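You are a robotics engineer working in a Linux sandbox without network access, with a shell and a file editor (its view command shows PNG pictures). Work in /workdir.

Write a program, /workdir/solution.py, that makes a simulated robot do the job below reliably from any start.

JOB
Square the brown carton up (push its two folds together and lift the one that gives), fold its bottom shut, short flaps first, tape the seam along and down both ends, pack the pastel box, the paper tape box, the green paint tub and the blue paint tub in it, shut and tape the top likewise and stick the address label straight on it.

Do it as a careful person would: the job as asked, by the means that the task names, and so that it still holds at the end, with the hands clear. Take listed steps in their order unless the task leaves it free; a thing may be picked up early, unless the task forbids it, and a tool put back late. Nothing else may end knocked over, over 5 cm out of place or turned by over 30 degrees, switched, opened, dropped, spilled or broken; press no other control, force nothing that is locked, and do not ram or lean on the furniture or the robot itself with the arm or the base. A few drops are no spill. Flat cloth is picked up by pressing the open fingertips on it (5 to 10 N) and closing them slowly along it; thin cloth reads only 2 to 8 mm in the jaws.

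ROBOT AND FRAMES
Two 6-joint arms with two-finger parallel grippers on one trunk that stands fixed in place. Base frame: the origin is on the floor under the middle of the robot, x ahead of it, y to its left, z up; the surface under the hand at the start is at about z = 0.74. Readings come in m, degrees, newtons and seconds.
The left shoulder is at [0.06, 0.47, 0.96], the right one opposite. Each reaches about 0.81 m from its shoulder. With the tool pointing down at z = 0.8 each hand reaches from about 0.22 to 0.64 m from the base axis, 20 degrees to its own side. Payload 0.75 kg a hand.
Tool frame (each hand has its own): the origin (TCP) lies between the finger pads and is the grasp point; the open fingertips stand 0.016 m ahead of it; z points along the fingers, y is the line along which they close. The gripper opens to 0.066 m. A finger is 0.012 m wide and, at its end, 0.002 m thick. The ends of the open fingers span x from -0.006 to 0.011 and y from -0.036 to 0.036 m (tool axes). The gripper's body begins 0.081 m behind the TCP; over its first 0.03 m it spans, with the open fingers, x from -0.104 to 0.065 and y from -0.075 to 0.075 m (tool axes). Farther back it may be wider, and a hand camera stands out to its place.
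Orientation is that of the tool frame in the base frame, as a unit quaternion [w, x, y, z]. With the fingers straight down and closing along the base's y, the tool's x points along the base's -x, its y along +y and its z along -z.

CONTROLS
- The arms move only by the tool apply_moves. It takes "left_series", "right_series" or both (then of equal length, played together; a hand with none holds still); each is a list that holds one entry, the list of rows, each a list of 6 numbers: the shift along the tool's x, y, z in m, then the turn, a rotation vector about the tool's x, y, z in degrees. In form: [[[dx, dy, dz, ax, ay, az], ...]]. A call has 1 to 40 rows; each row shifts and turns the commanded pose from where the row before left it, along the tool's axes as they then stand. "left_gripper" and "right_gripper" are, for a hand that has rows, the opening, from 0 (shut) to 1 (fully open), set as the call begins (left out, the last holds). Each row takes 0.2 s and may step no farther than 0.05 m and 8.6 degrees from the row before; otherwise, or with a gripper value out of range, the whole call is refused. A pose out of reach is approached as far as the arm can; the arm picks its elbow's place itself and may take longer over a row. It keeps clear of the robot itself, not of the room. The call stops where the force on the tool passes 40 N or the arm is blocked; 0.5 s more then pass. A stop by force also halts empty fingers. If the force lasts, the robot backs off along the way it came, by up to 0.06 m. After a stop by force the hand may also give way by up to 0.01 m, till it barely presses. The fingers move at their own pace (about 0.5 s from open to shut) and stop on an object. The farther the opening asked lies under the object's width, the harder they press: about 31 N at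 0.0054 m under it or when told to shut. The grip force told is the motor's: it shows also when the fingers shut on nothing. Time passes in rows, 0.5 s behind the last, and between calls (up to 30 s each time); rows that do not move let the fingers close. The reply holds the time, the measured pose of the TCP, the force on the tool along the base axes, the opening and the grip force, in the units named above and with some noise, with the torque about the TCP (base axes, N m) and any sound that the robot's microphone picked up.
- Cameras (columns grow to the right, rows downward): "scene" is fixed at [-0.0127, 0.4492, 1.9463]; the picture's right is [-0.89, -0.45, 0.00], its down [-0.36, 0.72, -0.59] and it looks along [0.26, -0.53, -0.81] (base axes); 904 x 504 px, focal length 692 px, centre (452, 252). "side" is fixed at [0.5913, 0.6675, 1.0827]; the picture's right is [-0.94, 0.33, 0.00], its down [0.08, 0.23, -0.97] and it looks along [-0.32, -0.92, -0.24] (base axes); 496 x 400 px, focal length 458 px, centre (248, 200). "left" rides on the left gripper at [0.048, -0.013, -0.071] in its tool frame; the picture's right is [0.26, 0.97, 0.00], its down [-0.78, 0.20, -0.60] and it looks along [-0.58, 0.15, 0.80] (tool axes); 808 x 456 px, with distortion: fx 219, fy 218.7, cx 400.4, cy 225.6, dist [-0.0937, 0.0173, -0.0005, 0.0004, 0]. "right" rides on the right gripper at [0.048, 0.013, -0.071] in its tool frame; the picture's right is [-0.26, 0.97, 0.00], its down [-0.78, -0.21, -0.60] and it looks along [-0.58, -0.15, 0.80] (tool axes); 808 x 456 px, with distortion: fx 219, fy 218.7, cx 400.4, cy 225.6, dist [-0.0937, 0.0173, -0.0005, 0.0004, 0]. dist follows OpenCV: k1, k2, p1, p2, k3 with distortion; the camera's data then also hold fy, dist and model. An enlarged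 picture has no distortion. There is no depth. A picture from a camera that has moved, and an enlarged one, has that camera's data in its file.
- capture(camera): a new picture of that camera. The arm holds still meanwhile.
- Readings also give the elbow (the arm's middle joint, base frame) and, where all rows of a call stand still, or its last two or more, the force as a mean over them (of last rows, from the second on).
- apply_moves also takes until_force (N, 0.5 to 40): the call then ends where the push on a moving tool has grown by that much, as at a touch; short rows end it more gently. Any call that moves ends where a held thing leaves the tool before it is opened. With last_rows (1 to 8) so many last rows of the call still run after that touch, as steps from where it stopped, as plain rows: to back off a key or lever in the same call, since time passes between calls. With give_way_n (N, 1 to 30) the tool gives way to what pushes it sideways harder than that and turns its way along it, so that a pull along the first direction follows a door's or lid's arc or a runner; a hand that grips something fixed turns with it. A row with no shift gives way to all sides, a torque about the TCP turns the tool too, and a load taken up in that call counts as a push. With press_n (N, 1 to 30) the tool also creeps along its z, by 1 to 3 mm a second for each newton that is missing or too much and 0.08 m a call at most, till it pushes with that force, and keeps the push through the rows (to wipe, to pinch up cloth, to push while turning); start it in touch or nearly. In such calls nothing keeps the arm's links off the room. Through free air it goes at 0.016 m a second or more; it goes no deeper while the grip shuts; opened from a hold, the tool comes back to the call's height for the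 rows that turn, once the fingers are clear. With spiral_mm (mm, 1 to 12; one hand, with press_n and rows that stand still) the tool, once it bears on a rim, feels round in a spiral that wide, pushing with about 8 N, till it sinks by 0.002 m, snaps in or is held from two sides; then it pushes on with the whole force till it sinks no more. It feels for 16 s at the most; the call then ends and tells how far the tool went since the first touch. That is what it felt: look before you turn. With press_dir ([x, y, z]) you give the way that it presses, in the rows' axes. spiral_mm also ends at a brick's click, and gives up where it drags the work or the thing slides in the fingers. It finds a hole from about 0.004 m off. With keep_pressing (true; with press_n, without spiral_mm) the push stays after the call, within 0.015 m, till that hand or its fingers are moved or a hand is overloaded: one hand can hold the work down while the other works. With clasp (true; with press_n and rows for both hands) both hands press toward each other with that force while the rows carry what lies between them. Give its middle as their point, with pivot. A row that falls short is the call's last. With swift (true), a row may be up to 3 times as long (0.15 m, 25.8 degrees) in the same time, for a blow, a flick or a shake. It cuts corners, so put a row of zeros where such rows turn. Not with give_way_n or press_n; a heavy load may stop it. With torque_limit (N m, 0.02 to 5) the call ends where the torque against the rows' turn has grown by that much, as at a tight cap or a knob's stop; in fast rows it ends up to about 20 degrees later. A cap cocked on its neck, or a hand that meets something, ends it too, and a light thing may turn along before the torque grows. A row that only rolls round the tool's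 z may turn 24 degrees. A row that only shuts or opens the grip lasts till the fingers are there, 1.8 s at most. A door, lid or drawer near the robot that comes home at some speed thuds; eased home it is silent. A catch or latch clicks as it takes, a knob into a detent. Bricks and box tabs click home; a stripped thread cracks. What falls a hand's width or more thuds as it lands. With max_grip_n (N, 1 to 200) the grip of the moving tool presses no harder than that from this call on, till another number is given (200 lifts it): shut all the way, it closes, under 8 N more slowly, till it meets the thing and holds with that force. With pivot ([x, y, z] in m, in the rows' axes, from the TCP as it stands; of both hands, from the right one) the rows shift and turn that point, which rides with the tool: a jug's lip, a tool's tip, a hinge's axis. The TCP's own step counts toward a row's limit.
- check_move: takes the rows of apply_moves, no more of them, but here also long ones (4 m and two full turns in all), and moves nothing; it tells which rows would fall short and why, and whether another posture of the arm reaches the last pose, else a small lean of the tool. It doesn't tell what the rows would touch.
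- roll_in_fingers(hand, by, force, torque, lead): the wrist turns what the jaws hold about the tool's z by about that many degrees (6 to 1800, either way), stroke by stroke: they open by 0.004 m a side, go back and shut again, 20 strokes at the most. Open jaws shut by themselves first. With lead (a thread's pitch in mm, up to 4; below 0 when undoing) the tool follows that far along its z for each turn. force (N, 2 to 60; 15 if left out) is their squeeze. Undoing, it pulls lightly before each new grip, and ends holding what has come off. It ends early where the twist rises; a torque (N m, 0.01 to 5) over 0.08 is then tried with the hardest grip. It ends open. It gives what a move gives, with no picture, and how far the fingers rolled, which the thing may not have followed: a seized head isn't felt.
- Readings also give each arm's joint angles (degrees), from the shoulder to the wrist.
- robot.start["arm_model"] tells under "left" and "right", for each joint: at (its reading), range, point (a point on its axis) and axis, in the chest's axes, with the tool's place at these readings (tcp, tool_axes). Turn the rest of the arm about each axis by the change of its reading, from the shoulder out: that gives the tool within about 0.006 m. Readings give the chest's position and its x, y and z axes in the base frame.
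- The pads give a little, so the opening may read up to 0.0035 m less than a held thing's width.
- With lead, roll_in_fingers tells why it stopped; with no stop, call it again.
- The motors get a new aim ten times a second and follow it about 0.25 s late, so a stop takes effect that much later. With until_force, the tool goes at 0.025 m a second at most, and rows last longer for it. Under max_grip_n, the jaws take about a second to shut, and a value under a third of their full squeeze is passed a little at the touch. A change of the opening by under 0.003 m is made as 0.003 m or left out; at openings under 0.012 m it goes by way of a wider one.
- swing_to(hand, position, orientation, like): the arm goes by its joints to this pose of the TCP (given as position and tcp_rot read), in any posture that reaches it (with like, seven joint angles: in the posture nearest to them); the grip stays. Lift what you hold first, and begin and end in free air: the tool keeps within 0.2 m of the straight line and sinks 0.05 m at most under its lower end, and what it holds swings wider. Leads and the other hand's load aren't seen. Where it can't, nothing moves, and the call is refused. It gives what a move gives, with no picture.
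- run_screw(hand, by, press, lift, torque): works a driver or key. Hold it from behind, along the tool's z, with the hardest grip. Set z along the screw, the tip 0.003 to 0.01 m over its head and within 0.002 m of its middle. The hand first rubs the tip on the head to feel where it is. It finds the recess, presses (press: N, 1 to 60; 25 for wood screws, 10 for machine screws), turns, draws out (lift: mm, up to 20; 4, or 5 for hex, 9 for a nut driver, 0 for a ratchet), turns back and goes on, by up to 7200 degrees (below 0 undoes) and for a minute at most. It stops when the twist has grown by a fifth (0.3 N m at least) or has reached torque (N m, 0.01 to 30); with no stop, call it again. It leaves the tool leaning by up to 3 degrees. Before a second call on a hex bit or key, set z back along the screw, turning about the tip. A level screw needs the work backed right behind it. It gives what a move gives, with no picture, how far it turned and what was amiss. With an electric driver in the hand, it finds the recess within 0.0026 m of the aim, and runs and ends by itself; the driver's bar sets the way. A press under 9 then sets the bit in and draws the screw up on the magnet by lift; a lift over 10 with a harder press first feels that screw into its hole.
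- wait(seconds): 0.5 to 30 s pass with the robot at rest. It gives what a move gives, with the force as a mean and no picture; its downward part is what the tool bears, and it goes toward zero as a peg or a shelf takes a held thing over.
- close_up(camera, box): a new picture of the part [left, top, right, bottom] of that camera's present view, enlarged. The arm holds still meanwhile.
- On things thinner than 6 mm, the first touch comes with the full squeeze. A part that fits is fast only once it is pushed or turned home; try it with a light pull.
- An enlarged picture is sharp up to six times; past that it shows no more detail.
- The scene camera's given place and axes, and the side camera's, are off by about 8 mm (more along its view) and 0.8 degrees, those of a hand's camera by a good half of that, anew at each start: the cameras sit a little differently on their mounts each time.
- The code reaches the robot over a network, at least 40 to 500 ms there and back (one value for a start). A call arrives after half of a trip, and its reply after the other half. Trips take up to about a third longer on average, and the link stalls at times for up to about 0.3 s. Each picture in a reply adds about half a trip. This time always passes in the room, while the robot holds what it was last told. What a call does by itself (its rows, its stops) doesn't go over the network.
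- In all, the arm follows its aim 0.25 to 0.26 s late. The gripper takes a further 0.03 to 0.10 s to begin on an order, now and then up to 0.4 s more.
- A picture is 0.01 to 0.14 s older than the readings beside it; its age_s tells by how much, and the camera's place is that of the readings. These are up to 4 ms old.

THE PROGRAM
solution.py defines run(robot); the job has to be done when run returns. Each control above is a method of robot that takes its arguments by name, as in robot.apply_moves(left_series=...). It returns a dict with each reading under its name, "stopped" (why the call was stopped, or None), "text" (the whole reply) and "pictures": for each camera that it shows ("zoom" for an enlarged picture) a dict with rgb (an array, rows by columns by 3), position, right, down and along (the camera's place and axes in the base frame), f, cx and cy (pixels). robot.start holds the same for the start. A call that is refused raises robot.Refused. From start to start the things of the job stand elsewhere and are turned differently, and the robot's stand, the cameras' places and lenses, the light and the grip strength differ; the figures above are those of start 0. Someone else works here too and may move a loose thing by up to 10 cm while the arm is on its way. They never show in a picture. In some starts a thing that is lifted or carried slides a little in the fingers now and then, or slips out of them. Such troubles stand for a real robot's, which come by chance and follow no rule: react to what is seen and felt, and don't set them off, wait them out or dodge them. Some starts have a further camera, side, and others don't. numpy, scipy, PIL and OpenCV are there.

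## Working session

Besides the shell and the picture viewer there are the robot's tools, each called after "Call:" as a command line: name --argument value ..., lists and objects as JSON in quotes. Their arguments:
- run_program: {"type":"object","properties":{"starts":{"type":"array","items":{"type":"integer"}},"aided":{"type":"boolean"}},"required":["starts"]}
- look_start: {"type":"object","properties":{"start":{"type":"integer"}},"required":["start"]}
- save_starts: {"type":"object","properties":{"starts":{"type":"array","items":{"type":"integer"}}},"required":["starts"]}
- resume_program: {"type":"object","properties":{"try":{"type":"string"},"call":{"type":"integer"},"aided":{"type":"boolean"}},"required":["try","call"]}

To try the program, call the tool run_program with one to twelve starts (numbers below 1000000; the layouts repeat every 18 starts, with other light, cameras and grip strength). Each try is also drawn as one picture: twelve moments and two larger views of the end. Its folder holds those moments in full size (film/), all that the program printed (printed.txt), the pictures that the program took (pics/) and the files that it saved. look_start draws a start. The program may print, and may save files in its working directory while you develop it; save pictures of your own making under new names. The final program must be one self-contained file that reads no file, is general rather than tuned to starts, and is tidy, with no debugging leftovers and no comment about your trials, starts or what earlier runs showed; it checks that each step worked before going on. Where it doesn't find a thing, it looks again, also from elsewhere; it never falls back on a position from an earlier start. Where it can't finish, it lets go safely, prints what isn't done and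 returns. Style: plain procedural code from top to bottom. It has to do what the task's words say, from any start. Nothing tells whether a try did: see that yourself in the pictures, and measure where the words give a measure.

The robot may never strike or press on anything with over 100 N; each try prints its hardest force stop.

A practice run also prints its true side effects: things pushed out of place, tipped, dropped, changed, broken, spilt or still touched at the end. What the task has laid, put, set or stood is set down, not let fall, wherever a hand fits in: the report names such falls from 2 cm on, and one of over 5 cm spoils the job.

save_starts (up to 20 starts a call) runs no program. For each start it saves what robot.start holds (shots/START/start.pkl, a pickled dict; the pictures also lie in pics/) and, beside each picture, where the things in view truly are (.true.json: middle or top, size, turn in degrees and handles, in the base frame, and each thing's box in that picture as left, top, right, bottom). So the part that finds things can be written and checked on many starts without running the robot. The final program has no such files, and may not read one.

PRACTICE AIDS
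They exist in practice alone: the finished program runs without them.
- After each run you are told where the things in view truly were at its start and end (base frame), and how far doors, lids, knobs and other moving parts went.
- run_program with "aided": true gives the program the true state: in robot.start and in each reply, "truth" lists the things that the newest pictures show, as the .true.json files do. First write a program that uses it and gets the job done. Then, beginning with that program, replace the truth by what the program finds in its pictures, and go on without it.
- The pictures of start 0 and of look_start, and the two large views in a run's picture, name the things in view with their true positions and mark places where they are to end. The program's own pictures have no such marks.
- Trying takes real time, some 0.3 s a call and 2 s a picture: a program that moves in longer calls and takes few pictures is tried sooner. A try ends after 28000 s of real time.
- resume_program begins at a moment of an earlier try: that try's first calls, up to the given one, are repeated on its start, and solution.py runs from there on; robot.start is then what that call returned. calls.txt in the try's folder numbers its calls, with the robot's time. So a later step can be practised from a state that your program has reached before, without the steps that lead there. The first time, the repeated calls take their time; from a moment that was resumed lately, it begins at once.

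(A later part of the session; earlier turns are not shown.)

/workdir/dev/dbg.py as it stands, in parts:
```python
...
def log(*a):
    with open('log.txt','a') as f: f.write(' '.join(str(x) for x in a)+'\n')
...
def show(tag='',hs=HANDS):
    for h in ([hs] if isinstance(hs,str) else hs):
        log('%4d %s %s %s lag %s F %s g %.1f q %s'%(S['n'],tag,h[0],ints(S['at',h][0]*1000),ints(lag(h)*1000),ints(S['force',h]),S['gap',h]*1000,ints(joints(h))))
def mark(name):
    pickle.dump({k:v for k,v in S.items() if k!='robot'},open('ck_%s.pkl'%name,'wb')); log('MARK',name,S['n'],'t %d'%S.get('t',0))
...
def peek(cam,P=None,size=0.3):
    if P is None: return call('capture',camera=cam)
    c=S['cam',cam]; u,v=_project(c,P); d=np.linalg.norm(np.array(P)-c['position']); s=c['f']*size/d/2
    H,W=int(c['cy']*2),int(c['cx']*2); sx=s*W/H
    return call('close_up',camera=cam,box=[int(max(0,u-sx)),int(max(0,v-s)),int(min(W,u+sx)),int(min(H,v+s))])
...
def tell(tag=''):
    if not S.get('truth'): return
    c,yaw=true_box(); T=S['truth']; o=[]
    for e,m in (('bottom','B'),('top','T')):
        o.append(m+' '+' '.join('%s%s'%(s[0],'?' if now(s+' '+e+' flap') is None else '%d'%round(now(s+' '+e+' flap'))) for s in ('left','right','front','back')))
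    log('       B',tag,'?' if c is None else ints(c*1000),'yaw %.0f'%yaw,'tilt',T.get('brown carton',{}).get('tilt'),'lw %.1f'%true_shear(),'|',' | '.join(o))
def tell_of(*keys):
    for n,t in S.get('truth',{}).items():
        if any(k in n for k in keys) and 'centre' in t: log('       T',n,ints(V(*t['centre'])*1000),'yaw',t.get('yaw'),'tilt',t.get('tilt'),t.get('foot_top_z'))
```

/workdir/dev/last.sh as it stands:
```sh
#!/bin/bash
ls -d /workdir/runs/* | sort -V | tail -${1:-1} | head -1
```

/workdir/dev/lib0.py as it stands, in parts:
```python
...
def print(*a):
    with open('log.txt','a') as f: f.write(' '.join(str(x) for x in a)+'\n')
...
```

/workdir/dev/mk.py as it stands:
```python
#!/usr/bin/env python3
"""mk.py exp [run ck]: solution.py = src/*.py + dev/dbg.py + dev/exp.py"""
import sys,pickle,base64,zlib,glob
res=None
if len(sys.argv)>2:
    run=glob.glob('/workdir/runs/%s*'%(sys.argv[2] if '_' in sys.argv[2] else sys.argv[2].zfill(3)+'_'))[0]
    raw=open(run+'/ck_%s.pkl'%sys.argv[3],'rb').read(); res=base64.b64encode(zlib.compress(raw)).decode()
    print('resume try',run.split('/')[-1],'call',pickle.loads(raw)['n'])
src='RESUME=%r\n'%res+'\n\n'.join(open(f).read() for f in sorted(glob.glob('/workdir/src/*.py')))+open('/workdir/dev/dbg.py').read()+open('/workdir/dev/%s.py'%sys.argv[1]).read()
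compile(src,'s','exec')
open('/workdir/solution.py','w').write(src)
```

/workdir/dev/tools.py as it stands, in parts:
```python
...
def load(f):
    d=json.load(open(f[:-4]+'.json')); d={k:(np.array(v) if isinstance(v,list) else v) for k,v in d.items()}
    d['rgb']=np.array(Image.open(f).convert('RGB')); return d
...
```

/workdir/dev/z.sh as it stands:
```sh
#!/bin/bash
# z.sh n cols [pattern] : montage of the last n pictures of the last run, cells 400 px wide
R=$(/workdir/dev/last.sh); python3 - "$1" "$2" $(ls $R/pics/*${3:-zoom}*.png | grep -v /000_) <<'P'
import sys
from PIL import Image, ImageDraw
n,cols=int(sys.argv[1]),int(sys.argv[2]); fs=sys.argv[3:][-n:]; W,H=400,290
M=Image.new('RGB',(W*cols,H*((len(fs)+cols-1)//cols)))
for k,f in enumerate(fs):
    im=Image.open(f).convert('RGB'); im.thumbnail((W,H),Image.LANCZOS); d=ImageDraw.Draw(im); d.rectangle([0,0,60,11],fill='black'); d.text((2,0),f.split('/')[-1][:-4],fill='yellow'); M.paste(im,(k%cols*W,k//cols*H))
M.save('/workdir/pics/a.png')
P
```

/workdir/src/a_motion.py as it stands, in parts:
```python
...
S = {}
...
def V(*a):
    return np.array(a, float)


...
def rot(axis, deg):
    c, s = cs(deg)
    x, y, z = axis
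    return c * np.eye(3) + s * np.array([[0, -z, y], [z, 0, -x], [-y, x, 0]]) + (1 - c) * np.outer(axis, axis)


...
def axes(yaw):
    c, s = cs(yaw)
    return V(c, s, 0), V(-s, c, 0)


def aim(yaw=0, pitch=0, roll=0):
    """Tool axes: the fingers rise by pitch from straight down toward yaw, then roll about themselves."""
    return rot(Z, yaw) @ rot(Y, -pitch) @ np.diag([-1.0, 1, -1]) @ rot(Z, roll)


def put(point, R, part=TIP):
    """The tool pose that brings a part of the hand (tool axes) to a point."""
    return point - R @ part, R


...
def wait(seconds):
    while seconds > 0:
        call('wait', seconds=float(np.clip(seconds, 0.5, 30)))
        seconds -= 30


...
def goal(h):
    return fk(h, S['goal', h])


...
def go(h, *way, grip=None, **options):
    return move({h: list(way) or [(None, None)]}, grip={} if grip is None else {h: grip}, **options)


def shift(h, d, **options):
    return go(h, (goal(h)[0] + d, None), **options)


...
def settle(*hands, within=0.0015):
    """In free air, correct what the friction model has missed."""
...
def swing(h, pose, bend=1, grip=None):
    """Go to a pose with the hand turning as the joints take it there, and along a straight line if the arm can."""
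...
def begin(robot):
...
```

```bash
cd /workdir; python3 - <<'E'
import json,glob
for n in (7,0,4):
    for f in glob.glob('shots/%d/**/*scene*.true.json'%n,recursive=True):
        d=json.load(open(f)); d=d if isinstance(d,list) else d.get('things',d)
        for t in d:
            if 'label' in t['name'] or 'feeder' in t['name']: print(n,t)
E
ls shots/7 shots/7/pics; cat dev/lay2.py; python3 dev/lay2.py
```

```text
7 {'name': 'address label', 'centre': [0.535, 0.093, 0.815], 'size': [0.06, 0.09, 0.0], 'yaw': -66.0, 'tilt': 0, 'foot_top_z': [0.814, 0.816], 'box': [237, 239, 292, 283]}
0 {'name': 'address label', 'centre': [0.504, 0.0, 0.815], 'size': [0.06, 0.09, 0.0], 'yaw': -90.0, 'tilt': 0, 'foot_top_z': [0.814, 0.816], 'box': [287, 315, 340, 360]}
0 {'name': 'label feeder', 'centre': [0.542, 0.0, 0.777], 'size': [0.12, 0.118, 0.075], 'yaw': -90.0, 'tilt': 0, 'foot_top_z': [0.74, 0.815], 'box': [255, 295, 337, 382]}
4 {'name': 'address label', 'centre': [0.52, 0.045, 0.815], 'size': [0.06, 0.09, 0.0], 'yaw': -90.0, 'tilt': 0, 'foot_top_z': [0.814, 0.816], 'box': [321, 273, 334, 290]}
shots/7:
pics
start.pkl

shots/7/pics:
000_left.json
000_left.png
000_left.true.json
000_right.json
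000_right.png
000_right.true.json
000_scene.json
000_scene.png
000_scene.true.json
000_side.json
000_side.png
000_side.true.json
import json,glob,numpy as np
for s in range(18):
    T={}
    for f in glob.glob('shots/%d/pics/*.true.json'%s):
        d=json.load(open(f)); d=d if isinstance(d,list) else d.get('things',d.get('truth'))
        for t in d: T[t['name']]=t
    o=[]
    for k,n in (('C','brown carton'),('P','pastel box'),('T','paper tape box'),('G','green paint tub'),('B','blue paint tub'),('L','address label'),('F','label feeder'),('U','blue tape gun')):
        t=T.get(n); o.append(k+(' ?' if t is None else ' %d,%d%s'%(t['centre'][0]*1000,t['centre'][1]*1000,'' if k in 'GB' else '/%d'%t['yaw'])))
    print(s,' '.join(o))
print([n for n in T if 'carton' not in n])
print(T['address label'],T.get('label feeder'))
0 C 368,-282/-90 P 387,-44/12 T 386,98/-176 G 268,-7 B 279,70 L 504,0/-90 F 542,0/-90 U ?
1 C 293,-127/-77 P 240,58/-165 T 330,217/84 G 213,155 B 399,85 L 492,73/-83 F ? U ?
2 C 469,-119/-89 P 483,31/-7 T 330,202/-151 G 322,88 B 501,202 L 595,95/-61 F ? U ?
3 C 339,-139/-68 P 381,78/-14 T 410,193/-52 G 268,78 B 260,147 L 533,210/-113 F ? U ?
4 C 387,-195/-90 P 363,2/70 T 394,113/-175 G 282,-15 B 274,162 L 520,45/-90 F ? U 406,-571/10
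5 C 460,-106/-103 P 271,54/-2 T 287,154/148 G 390,163 B 401,232 L 564,133/-94 F 602,131/-94 U ?
6 C 427,-101/-69 P 306,134/-95 T 416,78/-100 G 282,4 B 391,195 L 555,85/-92 F ? U ?
7 C 351,-136/-66 P 305,77/-4 T 400,196/-26 G 510,-47 B 429,42 L 535,93/-66 F ? U 437,-494/4
8 C 277,-89/-102 P 359,74/-3 T 348,205/-137 G 263,90 B 476,-2 L 517,156/-127 F 547,134/-127 U ?
9 C 429,-145/-95 P 439,44/179 T 482,160/15 G 605,-60 B 359,128 L 592,110/-91 F ? U ?
10 C 438,-145/-101 P 456,55/62 T 381,200/-26 G 259,43 B 269,198 L 574,93/-66 F ? U ?
11 C 453,-225/-94 P 289,-65/9 T 395,20/105 G 228,-177 B 276,27 L 473,43/-87 F ? U ?
12 C 365,-162/-110 P 366,89/-71 T 226,86/70 G 321,185 B 215,-38 L 525,83/-97 F 562,79/-97 U ?
13 C 323,-182/-77 P 363,9/17 T 458,198/148 G 315,113 B 240,151 L 488,72/-109 F ? U ?
14 C 399,-245/-69 P 447,-40/-4 T 452,68/23 G 359,58 B 311,165 L 563,50/-96 F ? U ?
15 C ? P 342,-15/-4 T 394,83/-39 G 248,18 B 279,141 L 536,-5/-87 F 574,-3/-87 U 402,-521/15
16 C 381,-217/-75 P 415,26/39 T 288,38/42 G 214,-95 B 410,217 L 515,79/-84 F 553,84/-84 U ?
17 C 389,-182/-88 P 479,19/54 T 544,142/-137 G 301,79 B 328,-9 L 572,9/-84 F ? U ?
['pastel box', 'paper tape box', 'green paint tub', 'blue paint tub', 'address label', 'green brush pen cap', 'orange brush pen cap', 'pillar knob']
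{'name': 'address label', 'centre': [0.572, 0.009, 0.815], 'size': [0.06, 0.09, 0.0], 'yaw': -84.0, 'tilt': 0, 'foot_top_z': [0.814, 0.816], 'box': [305, 238, 347, 282]} None
```

Call:
look_start --start 7

```text
time_s: 0.0
left_position: [0.3437, 0.0866, 1.0431]
left_tcp_rot: [-0.004, 0.0, 1.0, 0.005]
left_wrist_force: [-0.1, 0.9, 0.8]
left_wrist_torque: [-0.02, -0.06, -0.01]
left_finger_gap: 0.0661
left_gripper_force: 0.1
left_joint angles: [53.5, 25.2, 0.0, 57.7, 0.1, 97.8, 53.4]
left_elbow: [0.168, 0.3241, 1.2058]
right_position: [0.4243, -0.2693, 0.9703]
right_tcp_rot: [-0.004, -0.001, 1.0, -0.004]
right_wrist_force: [-0.2, 0.2, 0.0]
right_wrist_torque: [-0.02, -0.01, 0.0]
right_finger_gap: 0.0661
right_gripper_force: 0.0
right_joint angles: [28.9, 13.2, 0.0, 90.0, -0.1, 77.5, 28.8]
right_elbow: [0.1708, -0.409, 1.239]
chest position: [0.0001, 0.0001, 0.9599]
chest axes: [[1.0, 0.0, 0.0], [0.0, 1.0, 0.0], [0.0, 0.0, 1.0]]
pictures: runs/068_start7/pics/000_scene.png, runs/068_start7/pics/000_right.png, runs/068_start7/pics/000_left.png, runs/068_start7/pics/000_side.png
```

View /workdir/shots/7/pics/000_scene.png

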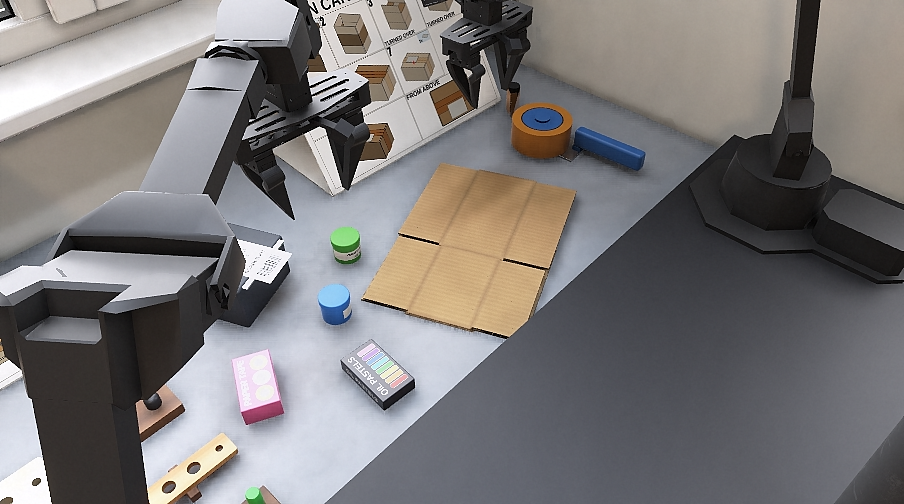

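View /workdir/shots/7/pics/000_left.png

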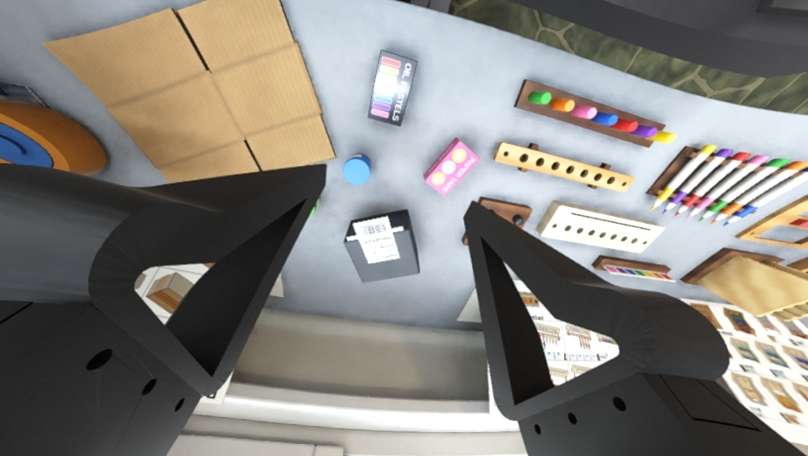

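```bash
cd /workdir; cat > dev/h1.py <<'E'
def run(robot):
    begin(robot); h='left'
    L=V(.535,.093,.815); w=axes(24)[0]; R=aim(4,68,90); d=axes(4)[0]
    P=L-0.029*w
    show('start'); tell()
    go(h,(V(*goal(h)[0][:2],1.03),None))
    swing(h,put(P-0.05*d+0.12*Z,R),grip=0.03); go(h,put(P-0.05*d+0.005*Z,R)); settle(h); show('before',h); peek('left'); peek('side',L,0.2); tell_of('label')
    go(h,put(P,R),step=0.008); show('at',h); peek('left'); peek('side',L,0.2); tell_of('label'); mark('a')
    go(h,grip=0,hold=3); show('shut',h); peek('side',L,0.2); tell_of('label')
    go(h,put(P-0.03*w+0.005*Z,R),step=0.005); show('pulled',h); peek('side',L,0.2); tell_of('label')
    go(h,put(P-0.07*w+0.02*Z,R),step=0.005); show('pulled',h); peek('side',L,0.2); tell_of('label')
    go(h,put(P-0.08*w+0.15*Z,R),step=0.015); show('up',h); peek('side',L-0.08*w+0.15*Z,0.2); peek('left'); tell_of('label'); log(S['truth'].get('address label'))
    mark('b')
E
python3 dev/mk.py h1 59 a
```

```text
resume try 059_start7 call 271
```

Call:
resume_program --try "059_start7" --call 271 --aided true

```text
start 7: the program ran to its end; ended at 667 s after 18 calls; force stops 0; side effects: kit label is still touched; kit paint blue is still touched; kit pastels is still touched; picture: runs/069_start7/film.png
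truly, at the start (base frame, m): brown carton middle [0.351, -0.136, 0.742], turned -66.0 degrees; pastel box middle [0.305, 0.077, 0.75], turned -4.0 degrees; brown carton inside top [0.311, -0.154, 0.813], turned -66.0 degrees; paper tape box middle [0.4, 0.196, 0.755], turned -26.0 degrees; green paint tub middle [0.51, -0.047, 0.76], turned -75.0 degrees; blue paint tub middle [0.429, 0.042, 0.76], turned 22.0 degrees; address label middle [0.535, 0.093, 0.815], turned -66.0 degrees; brown carton back wall middle [0.407, -0.264, 0.751], turned to 178.0 degrees (shut 90.0, open 0.0); brown carton back top flap middle [0.486, -0.23, 0.751], turned to 0.0 degrees (shut 90.0, open 0.0); brown carton back bottom flap middle [0.328, -0.299, 0.751], turned to 0.0 degrees (shut 90.0, open 0.0); brown carton front top flap middle [0.431, -0.102, 0.742], turned to 0.0 degrees (shut 90.0, open 0.0); brown carton left wall middle [0.339, -0.108, 0.748], turned to 2.0 degrees (shut 90.0, open 0.0); brown carton front bottom flap middle [0.272, -0.17, 0.742], turned to 0.0 degrees (shut 90.0, open 0.0); brown carton left top flap middle [0.415, -0.076, 0.748], turned to 0.0 degrees (shut 90.0, open 0.0); blue tape gun middle [0.437, -0.494, 0.769], turned 4.0 degrees; brown carton left bottom flap middle [0.264, -0.141, 0.748], turned to 0.0 degrees (shut 90.0, open 0.0)
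truly, at the end (base frame, m): brown carton middle [0.301, -0.213, 0.861], turned -15.0 degrees; pastel box middle [0.066, 0.208, 0.843], turned -91.0 degrees; brown carton inside top [0.319, -0.143, 0.906], turned -15.0 degrees; paper tape box middle [0.4, 0.196, 0.755], turned -26.0 degrees; green paint tub middle [0.51, -0.047, 0.76], turned -75.0 degrees; blue paint tub middle [0.068, 0.115, 0.853], turned -19.0 degrees; address label middle [0.459, 0.061, 0.948], turned -69.0 degrees; brown carton back wall middle [0.344, -0.075, 0.861], turned to 92.8 degrees (shut 90.0, open 0.0); brown carton back bottom flap middle [0.335, -0.11, 0.912], turned to 90.5 degrees (shut 90.0, open 0.0); brown carton front bottom flap middle [0.31, -0.178, 0.912], turned to 90.5 degrees (shut 90.0, open 0.0); brown carton back top flap middle [0.344, -0.075, 0.775], turned to -0.1 degrees (shut 90.0, open 0.0); brown carton right wall middle [0.421, -0.17, 0.861], turned to 87.2 degrees (shut 90.0, open 0.0); label feeder middle [0.569, 0.109, 0.777], turned -66.0 degrees; brown carton left bottom flap middle [0.258, -0.128, 0.901], turned to 100.9 degrees (shut 90.0, open 0.0); brown carton left wall middle [0.224, -0.118, 0.861], turned to 87.2 degrees (shut 90.0, open 0.0); brown carton right top flap middle [0.421, -0.17, 0.779], turned to 0.0 degrees (shut 90.0, open 0.0)
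truly, parts that move: brown carton back wall turns from 90 (shut) to 0 (open) degrees: 178 at the start, 92.8 to 178 on the way, 92.8 at the end; brown carton back top flap turns from 90 (shut) to 0 (open) degrees: 0 at the start, -0.1 to 1.7 on the way, -0.1 at the end; brown carton back bottom flap turns from 90 (shut) to 0 (open) degrees: 0 at the start, 0 to 90.5 on the way, 90.5 at the end; brown carton front top flap turns from 90 (shut) to 0 (open) degrees: 0 at the start, 0 to 0 on the way, 0 at the end; brown carton left wall turns from 90 (shut) to 0 (open) degrees: 2 at the start, 2 to 87.2 on the way, 87.2 at the end; brown carton front bottom flap turns from 90 (shut) to 0 (open) degrees: 0 at the start, 0 to 90.5 on the way, 90.5 at the end; brown carton left top flap turns from 90 (shut) to 0 (open) degrees: 0 at the start, 0 to 0 on the way, 0 at the end; brown carton left bottom flap turns from 90 (shut) to 0 (open) degrees: 0 at the start, 0 to 101 on the way, 100.9 at the end
```

```bash
cd /workdir; cat $(dev/last.sh)/log.txt; dev/z.sh 9 3 '[mt]'
```

```text
 271 start l 394,98,1033 lag 0,1,1 F 1,-1,0 g 66.1 q 31,18,84,52,72,-92
 271 start r 298,-360,1047 lag -2,0,-3 F 2,2,-2 g 49.8 q 24,-18,111,0,87,4
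       B  330,-108,861 yaw -17 tilt 90 lw 87.2 | B l101 r? f90 b90 | T l? r? f1 b2
 275 before l 444,76,826 lag 0,1,0 F 4,-6,-2 g 30.0 q 64,46,93,-91,59,45
       T address label 535,93,815 yaw -66.0 tilt 0 [0.814, 0.816]
       T label feeder 570,109,777 yaw -66.0 tilt 0 [0.74, 0.815]
 278 at l 493,80,820 lag 0,2,-1 F 2,-1,0 g 30.0 q 58,49,87,-93,55,41
       T address label 535,93,815 yaw -66.0 tilt 0 [0.814, 0.816]
       T label feeder 570,109,777 yaw -66.0 tilt 0 [0.74, 0.815]
MARK a 280 t 655
 281 shut l 495,80,827 lag 1,2,6 F -2,3,3 g 0.4 q 58,49,87,-94,56,42
       T address label 537,93,823 yaw -68.0 tilt 6 [0.815, 0.83]
       T label feeder 569,109,777 yaw -66.0 tilt 0 [0.74, 0.815]
 283 pulled l 466,68,823 lag -1,2,-3 F -2,2,-2 g 0.4 q 62,48,88,-91,58,41
       T address label 508,80,818 yaw -69.0 tilt 12 [0.808, 0.827]
       T label feeder 569,109,777 yaw -66.0 tilt 0 [0.74, 0.815]
 285 pulled l 430,53,839 lag 0,3,-2 F -3,7,-1 g 0.4 q 67,46,89,-86,61,40
       T address label 467,66,818 yaw -69.0 tilt 31 [0.793, 0.843]
       T label feeder 569,109,777 yaw -66.0 tilt 0 [0.74, 0.815]
 287 up l 421,48,969 lag 0,2,-2 F 1,-1,-2 g 0.4 q 68,31,87,-77,64,21
       T address label 459,61,948 yaw -69.0 tilt 30 [0.923, 0.973]
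       T label feeder 569,109,777 yaw -66.0 tilt 0 [0.74, 0.815]
{'name': 'address label', 'centre': [0.459, 0.061, 0.948], 'size': [0.06, 0.09, 0.0], 'yaw': -69.0, 'tilt': 30, 'foot_top_z': [0.923, 0.973]}
MARK b 289 t 666
```

View /workdir/pics/a.png

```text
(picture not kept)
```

```bash
cd /workdir
cat > dev/h2.py <<'E'
def run(robot):
    begin(robot); h='left'; wait(0.5); tell()
    c,yaw=V(.3225,-.144,.861),-15; u,v=axes(yaw); top=c+0.0523*Z
    R=rot(Z,yaw)@rot(Y,28)@aim(-18,90,90); M=top+0.035*v
    def at(hh,back=0): return put(M+(0.045-back-np.sqrt(0.074**2-(1.1*hh)**2))*u+hh*Z,R)
    pk=lambda:peek('side',M,0.2)
    go(h,(V(*goal(h)[0][:2],1.02),None)); swing(h,(at(0.045)[0]+0.05*Z,R)); go(h,(at(0.045)[0]+0.012*Z,R)); settle(h); show('over',h); pk(); tell_of('label')
    for hh in (0.04,0.025,0.012,0.005):
        go(h,at(hh),step=0.004); show('h %g'%hh,h); pk(); tell_of('label')
    mark('a')
    RR=aim(yaw+90,15); LOW=V(0.010,0,0.016)
    swing('right',put(M+0.03*u+0.08*Z,RR,LOW),grip=0); go('right',put(M+0.03*u+0.01*Z,RR,LOW)); settle('right'); go('right',put(M+0.03*u,RR,LOW),step=0.004)
    S['push','right']=-6*Z; go('right',hold=2); show('pressed'); pk(); tell_of('label')
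    go(h,at(0.008),grip=0.008,hold=2); pk(); go(h,at(0.008,0.03),step=0.005); show('out',h); pk(); tell_of('label')
    go(h,(at(0.008,0.05)[0]+0.08*Z,R)); pk(); tell_of('label'); tell()
    S['push','right']=0*Z; shift('right',0.03*Z,step=0.006); peek('scene',M,0.15); pk()
    for pu in (0.005,-0.02,-0.037):
        go('right',put(M+pu*u+0.012*Z,RR,LOW)); go('right',put(M+pu*u,RR,LOW),step=0.004); S['push','right']=-6*Z; go('right',hold=2); S['push','right']=0*Z; shift('right',0.012*Z,step=0.006)
    shift('right',0.1*Z-0.1*v); peek('scene',M,0.15); pk(); log(S['truth'].get('address label')); tell()
    mark('b')
E
python3 dev/mk.py h2 69 b
```

```text
resume try 069_start7 call 289
```

Call:
resume_program --try "069_start7" --call 289 --aided true

```text
start 7: the program ran to its end; ended at 723 s after 44 calls; force stops 0; side effects: kit paint blue is still touched; kit pastels is still touched; picture: runs/070_start7/film.png
truly, at the start (base frame, m): brown carton middle [0.351, -0.136, 0.742], turned -66.0 degrees; pastel box middle [0.305, 0.077, 0.75], turned -4.0 degrees; brown carton inside top [0.311, -0.154, 0.813], turned -66.0 degrees; paper tape box middle [0.4, 0.196, 0.755], turned -26.0 degrees; green paint tub middle [0.51, -0.047, 0.76], turned -75.0 degrees; blue paint tub middle [0.429, 0.042, 0.76], turned 22.0 degrees; address label middle [0.535, 0.093, 0.815], turned -66.0 degrees; brown carton back wall middle [0.407, -0.264, 0.751], turned to 178.0 degrees (shut 90.0, open 0.0); brown carton back top flap middle [0.486, -0.23, 0.751], turned to 0.0 degrees (shut 90.0, open 0.0); brown carton back bottom flap middle [0.328, -0.299, 0.751], turned to 0.0 degrees (shut 90.0, open 0.0); brown carton front top flap middle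 [0.431, -0.102, 0.742], turned to 0.0 degrees (shut 90.0, open 0.0); brown carton left wall middle [0.339, -0.108, 0.748], turned to 2.0 degrees (shut 90.0, open 0.0); brown carton front bottom flap middle [0.272, -0.17, 0.742], turned to 0.0 degrees (shut 90.0, open 0.0); brown carton left top flap middle [0.415, -0.076, 0.748], turned to 0.0 degrees (shut 90.0, open 0.0); blue tape gun middle [0.437, -0.494, 0.769], turned 4.0 degrees; brown carton left bottom flap middle [0.264, -0.141, 0.748], turned to 0.0 degrees (shut 90.0, open 0.0)
truly, at the end (base frame, m): brown carton middle [0.299, -0.213, 0.861], turned -15.0 degrees; pastel box middle [0.066, 0.208, 0.843], turned -91.0 degrees; brown carton inside top [0.317, -0.143, 0.906], turned -15.0 degrees; paper tape box middle [0.4, 0.196, 0.755], turned -26.0 degrees; green paint tub middle [0.51, -0.047, 0.76], turned -75.0 degrees; blue paint tub middle [0.068, 0.115, 0.853], turned -19.0 degrees; address label middle [0.33, -0.108, 0.914], turned -105.0 degrees; brown carton left bottom flap middle [0.255, -0.129, 0.901], turned to 100.9 degrees (shut 90.0, open 0.0); brown carton back bottom flap middle [0.333, -0.11, 0.912], turned to 90.5 degrees (shut 90.0, open 0.0); brown carton front bottom flap middle [0.308, -0.178, 0.912], turned to 90.4 degrees (shut 90.0, open 0.0); brown carton left wall middle [0.222, -0.118, 0.861], turned to 87.2 degrees (shut 90.0, open 0.0); brown carton back wall middle [0.342, -0.076, 0.861], turned to 92.8 degrees (shut 90.0, open 0.0); brown carton right bottom flap middle [0.385, -0.16, 0.903], turned to 99.0 degrees (shut 90.0, open 0.0); brown carton left top flap middle [0.222, -0.118, 0.779], turned to 0.0 degrees (shut 90.0, open 0.0); brown carton right wall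 middle [0.419, -0.17, 0.861], turned to 87.2 degrees (shut 90.0, open 0.0); brown carton back top flap middle [0.342, -0.075, 0.775], turned to -0.8 degrees (shut 90.0, open 0.0)
truly, parts that move: brown carton back wall turns from 90 (shut) to 0 (open) degrees: 178 at the start, 92.8 to 178 on the way, 92.8 at the end; brown carton back top flap turns from 90 (shut) to 0 (open) degrees: 0 at the start, -0.8 to 1.7 on the way, -0.8 at the end; brown carton back bottom flap turns from 90 (shut) to 0 (open) degrees: 0 at the start, 0 to 90.5 on the way, 90.5 at the end; brown carton front top flap turns from 90 (shut) to 0 (open) degrees: 0 at the start, 0 to 0 on the way, 0 at the end; brown carton left wall turns from 90 (shut) to 0 (open) degrees: 2 at the start, 2 to 87.2 on the way, 87.2 at the end; brown carton front bottom flap turns from 90 (shut) to 0 (open) degrees: 0 at the start, 0 to 90.5 on the way, 90.4 at the end; brown carton left top flap turns from 90 (shut) to 0 (open) degrees: 0 at the start, 0 to 0 on the way, 0 at the end; brown carton left bottom flap turns from 90 (shut) to 0 (open) degrees: 0 at the start, 0 to 101 on the way, 100.9 at the end
```

```bash
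cd /workdir; cat $(dev/last.sh)/log.txt; dev/z.sh 12 3
```

```text
       B  322,-144,861 yaw -15 tilt 90 lw 87.2 | B l101 r99 f90 b90 | T l? r? f? b0
 294 over l 309,-100,977 lag 0,1,0 F 0,2,-2 g 0.4 q 78,31,83,-77,38,15
       T address label 344,-111,953 yaw -105.0 tilt 36 [0.927, 0.979]
 296 h 0.04 l 305,-98,959 lag 0,1,-2 F -1,1,-1 g 0.4 q 78,32,85,-80,38,20
       T address label 341,-109,937 yaw -105.0 tilt 33 [0.913, 0.961]
 298 h 0.025 l 296,-96,943 lag 0,2,-3 F -3,6,-1 g 0.4 q 79,32,87,-84,39,24
       T address label 335,-107,929 yaw -105.0 tilt 19 [0.913, 0.945]
 300 h 0.012 l 293,-95,931 lag 1,1,-2 F 1,0,-2 g 0.4 q 79,34,88,-86,39,28
       T address label 334,-107,923 yaw -105.0 tilt 4 [0.913, 0.932]
 302 h 0.005 l 292,-94,927 lag 1,2,1 F 0,6,1 g 0.4 q 80,34,89,-87,39,29
       T address label 333,-105,921 yaw -105.0 tilt 3 [0.913, 0.928]
MARK a 303 t 682
 308 pressed l 292,-94,928 lag 1,2,2 F 0,1,0 g 0.4 q 80,34,89,-87,39,29
 308 pressed r 361,-113,929 lag -1,0,-2 F 8,9,6 g 0.0 q 47,16,95,9,56,-32
       T address label 333,-106,921 yaw -105.0 tilt 1 [0.913, 0.929]
 312 out l 263,-87,928 lag 1,2,0 F 0,1,-1 g 8.4 q 83,32,92,-87,42,32
       T address label 331,-106,915 yaw -105.0 tilt 1 [0.913, 0.918]
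       T address label 331,-106,915 yaw -105.0 tilt 1 [0.913, 0.917]
       B  320,-143,861 yaw -15 tilt 90 lw 87.2 | B l101 r99 f90 b90 | T l? r0 f? b0
{'name': 'address label', 'centre': [0.33, -0.108, 0.914], 'size': [0.06, 0.09, 0.0], 'yaw': -105.0, 'tilt': 0, 'foot_top_z': [0.913, 0.914]}
       B  320,-144,861 yaw -15 tilt 90 lw 87.2 | B l101 r99 f90 b90 | T l0 r? f? b-1
MARK b 333 t 722
```

View /workdir/pics/a.png

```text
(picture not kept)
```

```bash
cd /workdir
for f in e6 e7 e14 e15 e17 e18; do echo "#### $f"; cat dev/$f.py; done
```

```text
#### e6
def pick(h,P,R,Q,RQ):
    swing(h,P+0.14*Z,R,grip=0.066,quiet=True); go(h,P+0.03*Z,quiet=True); go(h,P-0.006*Z,step=0.01,hold=1)
    go(h,grip=0,hold=6,max_grip_n=12); up(h,0.2)
    swing(h,Q+0.05*Z,RQ,quiet=True); go(h,Q-0.008*Z,step=0.01,hold=1); go(h,grip=0.066,hold=3,quiet=True); up(h,0.12)
def run(robot):
    begin(robot)
    pick('left',V(0.305,0.077,0.761),aim(-4),V(0.06,0.2,0.854),aim(-90))
    pick('left',V(0.429,0.042,0.768),aim(-49,15),V(0.06,0.11,0.861),aim(-90,15))
    swing('left',V(0.3,0.3,1.0),aim(-30,10),quiet=True)
    see('parked'); truth('pastel','blue paint')
    yaw=-66.4; u=rot(Z,yaw)@X; c=V(0.351,-0.136,0.74)
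    R0=aim(yaw+90); P=c+0.09*u
    swing('right',P+0.1*Z,R0,grip=0.066,quiet=True); go('right',P+0.04*Z,quiet=True); go('right',P+0.012*Z,step=0.008,hold=1); carton_truth('pressed')
    go('right',V(0.32,-0.13-0.09,0.752),aim(0),step=0.008,turn=2,hold=2); carton_truth('dragged')
    up('right',0.1); see('free')
    mark('a')
    c,yaw=front(); u=rot(Z,yaw)@X; v=np.cross(Z,u); c=c-0.015*v
    Lf=c-0.101*u; Rf=c+0.241*u; T=(0.002,0,0.015); P=Lf-0.008*u
    RR=aim(yaw+180,5,90)
    swing('right',*at_tip(Rf+0.02*u+0.10*Z,RR,T),grip=0,quiet=True,max_grip_n=200)
    go('right',*at_tip(Rf+0.015*u+0.02*Z,RR,T),step=0.02,quiet=True)
    for lam,ro in ((40,-90),(40,-80),(40,-70),(40,-60),(34,-70),(34,-55)):
        RL=aim(yaw,lam,ro)
        swing('left',*at_tip(P+0.04*Z,RL,T),grip=0,quiet=True,max_grip_n=200)
        go('left',*at_tip(P-0.008*Z,RL,T),step=0.008,hold=1)
        for rl,d in ((5,0.03),(12,0.03),(5,0.022),(5,0.014)):
            RR=aim(yaw+180,rl,90)
            def right(th,d,dz=0,**k):
                co,si=cs(th); Q=c+(0.092+0.14*co)*u+0.14*si*Z; e=Q-Lf; e/=np.linalg.norm(e)
                return at_tip(Q-d*e+dz*Z,RR,T)
            way('right',[right(0,-0.018,0.005),right(0,-0.018,-0.004),right(0,d,-0.004),right(10,d)],step=0.007,hold=1,quiet=True)
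            t=S['truth']; print('lam',lam,ro,'rl',rl,d,'F',ints(S['f','right']),'lw',now('left wall'),'tilt',t['brown carton']['tilt'],'yaw',t['brown carton']['yaw'])
            way('right',[right(0,d/2),right(0,-0.018,0.005)],step=0.008,quiet=True)
        go('left',*at_tip(P+0.04*Z,RL,T),quiet=True)
#### e7
def run(robot):
    begin(robot)
    c,yaw=front(); u=rot(Z,yaw)@X; v=np.cross(Z,u); c=c-0.015*v
    Lf=c-0.101*u; Rf=c+0.241*u; T=(0.002,0,0.015); P=Lf-0.004*u
    go('right',grip=0,max_grip_n=200,quiet=True); go('left',grip=0,max_grip_n=200,quiet=True)
    RL=aim(yaw,42,-65); RR=aim(yaw+180,12,90)
    jump('left',*at_tip(P-0.006*u+0.06*Z,RL,T)); go('left',*at_tip(P-0.006*u+0.01*Z,RL,T),step=0.01)
    r=touch('left',-Z); print(r['text'][-300:])
    jump('right',*at_tip(Rf+0.02*u+0.06*Z,RR,T)); go('right',*at_tip(Rf+0.02*u+0.01*Z,RR,T),step=0.01)
    touch('right',-Z)
    go('right',S['cmd','right'][0]+0.004*Z-0.02*u,step=0.005,hold=1)
    p=S['cmd','right'][0]
    way('right',[(p,None)]*10+[(p+0.03*Z,None)],step=0.005,press_n=22,press_dir=[float(a) for a in RR.T@-u]); carton_truth('opened')
    c,yaw=front(); u=rot(Z,yaw)@X; c=c-0.015*v
    def right(th,**k):
        co,si=cs(th); go('right',*at_tip(c+(0.103+0.14*co)*u+(0.14*si-0.004)*Z,RR,T),step=0.008,hold=1,**k); carton_truth('R %g'%th)
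    for th in (30,45,60,75): right(th)
    go('right',S['cmd','right'][0]+0.08*u,step=0.01,quiet=True); see('rest')
    mark('a')
    c,yaw=front(); u=rot(Z,yaw)@X; Lf=c-0.103*u
    RL=aim(yaw,68)
    way('left',[(S['cmd','left'][0]-0.02*u+0.08*Z,None)],quiet=True)
    jump('left',*at_tip(Lf-0.03*u+0.1*Z,RL,T))
    go('left',*at_tip(Lf-0.005*u+0.03*Z,RL,T),step=0.01,hold=1,grip=0.066)
    RR=aim(yaw+180,30,0)
    jump('right',*at_tip(c+0.21*u+0.11*Z,RR,T))
    for th in (90,100,108,116,124):
        co,si=cs(th)
        go('right',*at_tip(c+(0.104+0.115*co)*u+(0.115*si)*Z,RR,T),step=0.008,hold=1,grip=0.066); carton_truth('over %d'%th)
        go('right',*at_tip(c+0.18*u+0.11*Z,RR,T),step=0.01,quiet=True); carton_truth('rest')
        if now('left wall')>87: break
    call('wait',seconds=10); see('10s')
    mark('b')
#### e14
def run(robot):
    begin(robot)
    c,yaw=front(); u=rot(Z,yaw)@X; v=np.cross(Z,u); c=c-0.008*u
    def at(th,dz=0,du=0):
        co,si=cs(th); R=aim(yaw+180,-max(0,th-70)*0.5,90)
        K=c+(0.102+0.135*co+du)*u+(0.006+0.135*si+dz)*Z
        return at_tip(K,R,(0.002,-0.009*np.sign(R[:,1]@u),-0.002))
    def arcs(a,b,force,hold=0):
        o=S['cmd','right'][0]-at(a)[0]
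        r=way('right',[(at(t)[0]+o,at(t)[1]) for t in np.linspace(a,b,max(2,int(abs(b-a)/2)))[1:]],press_n=force,keep_pressing=True,step=0.01,hold=hold,quiet=True)
        show('arc %d'%b,['right']); carton_truth(); return r
    way('right',[at(28,0.06,0.04),at(28,0,0.03)],quiet=True); fine('right',*at(28,0,0.015))
    for t in (28,45,60):
        go('right',*at(t,-0.003*t/60),step=0.006,hold=1); carton_truth('R %d'%t)
    mark('a')
    r=arcs(63,76,8,4); print(r['text'][-400:])
    go('left',S['cmd','left'][0]-0.06*u+0.03*Z,step=0.004); carton_truth('no fence')
    jump('left',V(0.25,0.3,0.95),aim(-40,20)); carton_truth()
    arcs(76,100,8); arcs(100,120,6)
    zoom('side',c+0.07*Z,0.3)
    mark('b')
    pause(30); carton_truth('held'); show('held')
    arcs(120,95,5); arcs(95,80,4)
    up('right',0.1,step=0.005); see('free'); pause(20); see('20s')
    mark('c')
#### e15
def run(robot):
    begin(robot); T=(0.002,0,0.015)
    c,yaw=front(); u=rot(Z,yaw)@X; v=np.cross(Z,u)
    def at(th,dz=0,du=0):
        co,si=cs(th); R=aim(yaw+180,max(0,th-80)*0.0,90)
        K=c+(0.102+0.135*co+du)*u+(0.006+0.135*si+dz)*Z
        return at_tip(K,R,(0.002,-0.009*np.sign(R[:,1]@u),-0.002))
    go('right',*at(74,-0.008),step=0.005,hold=1); carton_truth('74')
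    p,R=S['cmd','left']; tip=p+R@np.array(T)
    way('left',[at_tip(tip+h*Z+k*u,aim(yaw,pi,-75),T) for h,pi,k in ((0.015,48,0),(0.03,56,0.003),(0.048,65,0.005))],step=0.004,turn=3,hold=1); carton_truth('left up'); zoom('scene',c+0.07*Z,0.35)
    mark('a')
    for t in (85,95,105,115,125):
        go('right',*at(t,-0.008-(t-74)*0.0002),step=0.005,hold=1); carton_truth('over %d'%t)
    zoom('scene',c+0.07*Z,0.35)
    mark('b')
    pause(30); carton_truth('held'); show('held')
    for t in (115,105,95,85,75,65):
        go('right',*at(t,-0.016),step=0.005,hold=1); carton_truth('back %d'%t)
    go('right',*at(65,-0.016,0.05)); see('free'); pause(20); see('20s')
    mark('c')
#### e17
def run(robot):
    begin(robot); T=(0.002,0,0.015)
    c=V(0.323,-0.113,0.74); yaw=-87; u=rot(Z,yaw)@X; v=np.cross(Z,u)
    def at(th,dz=0,du=0):
        co,si=cs(th); R=aim(yaw+180,0,90)
        K=c+(0.102+0.135*co+du)*u+(0.006+0.135*si+dz)*Z
        return at_tip(K,R,(0.002,-0.009*np.sign(R[:,1]@u),-0.002))
    way('right',[at(a,-0.008-(a-74)*0.0002) for a in (85,95,105,113)],step=0.005,hold=1); carton_truth('over')
    pause(30); carton_truth('held')
    way('right',[at(a,-0.008) for a in np.arange(103,44,-10)]+[at(45,0.02,0.03)],step=0.005,hold=1,quiet=True); carton_truth('  back')
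    go('left',S['cmd','left'][0]-0.07*u-0.015*Z,step=0.004); carton_truth('down')
    pause(10); see('free')
    c,yaw=front(); u=rot(Z,yaw)@X; v=np.cross(Z,u)
    up('left',0.12); up('right',0.05)
    mark('a')
    M=c+0.09*Z+0.09*np.cos(np.radians(lw()))*u
    RL=aim(yaw,90,-90); RR=aim(yaw+180,90,90)
    jump('left',M-0.16*u+0.08*Z,RL); jump('right',M+0.16*u+0.08*Z,RR)
    move(left=(M-0.14*u,RL),right=(M+0.14*u,RR),grip=dict(left=0.066,right=0.066),step=0.02)
    fine('left',M-0.125*u,RL); fine('right',M+0.125*u,RR); carton_truth('near')
    mark('b')
    r=move(left=(None,None),right=(None,None),hold=12,press_n=8,clasp=True,pivot=[0,0,0.12]); carton_truth('clasp')
    snap('scene')
    mark('c')
    def carry(shift,turn,n,force=8):
        pr,Rr=S['at','right']; pl,Rl=S['at','left']; mid=(pr+pl)/2; args={}
        for h,R in (('left',Rl),('right',Rr)):
            rows=[]
            for k in range(n):
                rows.append([float(a) for a in np.r_[R.T@shift/n,R.T@turn/n]])
                R=Rot.from_rotvec(np.radians(turn/n)).as_matrix()@R
            args[h+'_series']=[rows]
        r=call('apply_moves',press_n=force,clasp=True,pivot=[float(a) for a in Rr.T@(mid-pr)],**args)
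        for h in HANDS: S['cmd',h]=S['at',h]
        show('carry '+str(r['stopped'])); carton_truth()
    carry(0.08*Z,0*Z,6); snap('scene')
    carry(0*Z,-90*u,14); snap('scene')
    mark('d')
#### e18
def run(robot):
    begin(robot); T=(0.002,0,0.015)
    c,yaw=box(); u=rot(Z,yaw)@X
    carry((0.862-c[2])*Z,0*Z,8)
    move(left=(S['cmd','left'][0]-0.04*u,None),right=(S['cmd','right'][0]+0.04*u,None),step=0.008); box_truth('set')
    move(left=(S['cmd','left'][0]+0.1*Z,None),right=(S['cmd','right'][0]+0.1*Z,None),grip=dict(left=0,right=0),quiet=True); snap('scene'); box_truth('free')
    mark('a')
    c,yaw=box(); u=rot(Z,yaw)@X
    R={-1:aim(yaw,30,-90),1:aim(yaw+180,30,90)}
    def tip(s,ph,r):
        co,si=cs(ph); return at_tip(c+0.047*Z+s*u*(0.098-r*si+0.005*co)+(r*co+0.005*si)*Z,R[s],T)
    jump('left',*tip(-1,-25,0.07)); jump('right',*tip(1,-25,0.07))
    fine('left',*tip(-1,-15,0.06)); fine('right',*tip(1,-15,0.06))
    def both(L,**k): return move(left=[tip(-1,*a) for a in L],right=[tip(1,*a) for a in L],step=0.008,hold=1,**k)
    rad=lambda a:0.06-0.025*min(max(a,0),135)/135
    for top,t in ((30,0),(60,0),(90,0),(90,10),(110,0),(125,0),(125,10)):
        both([(a,rad(a)) for a in list(np.arange(0,top,15))+[top]])
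        if t: pause(t)
        box_truth('fold %d %ds'%(top,t))
        if top==125 and t: snap('scene')
        both([(a,rad(a)) for a in np.arange(top-15,-16,-15)],quiet=True); box_truth('   rest')
    pause(20); snap('scene'); box_truth('20s')
    mark('b')
```

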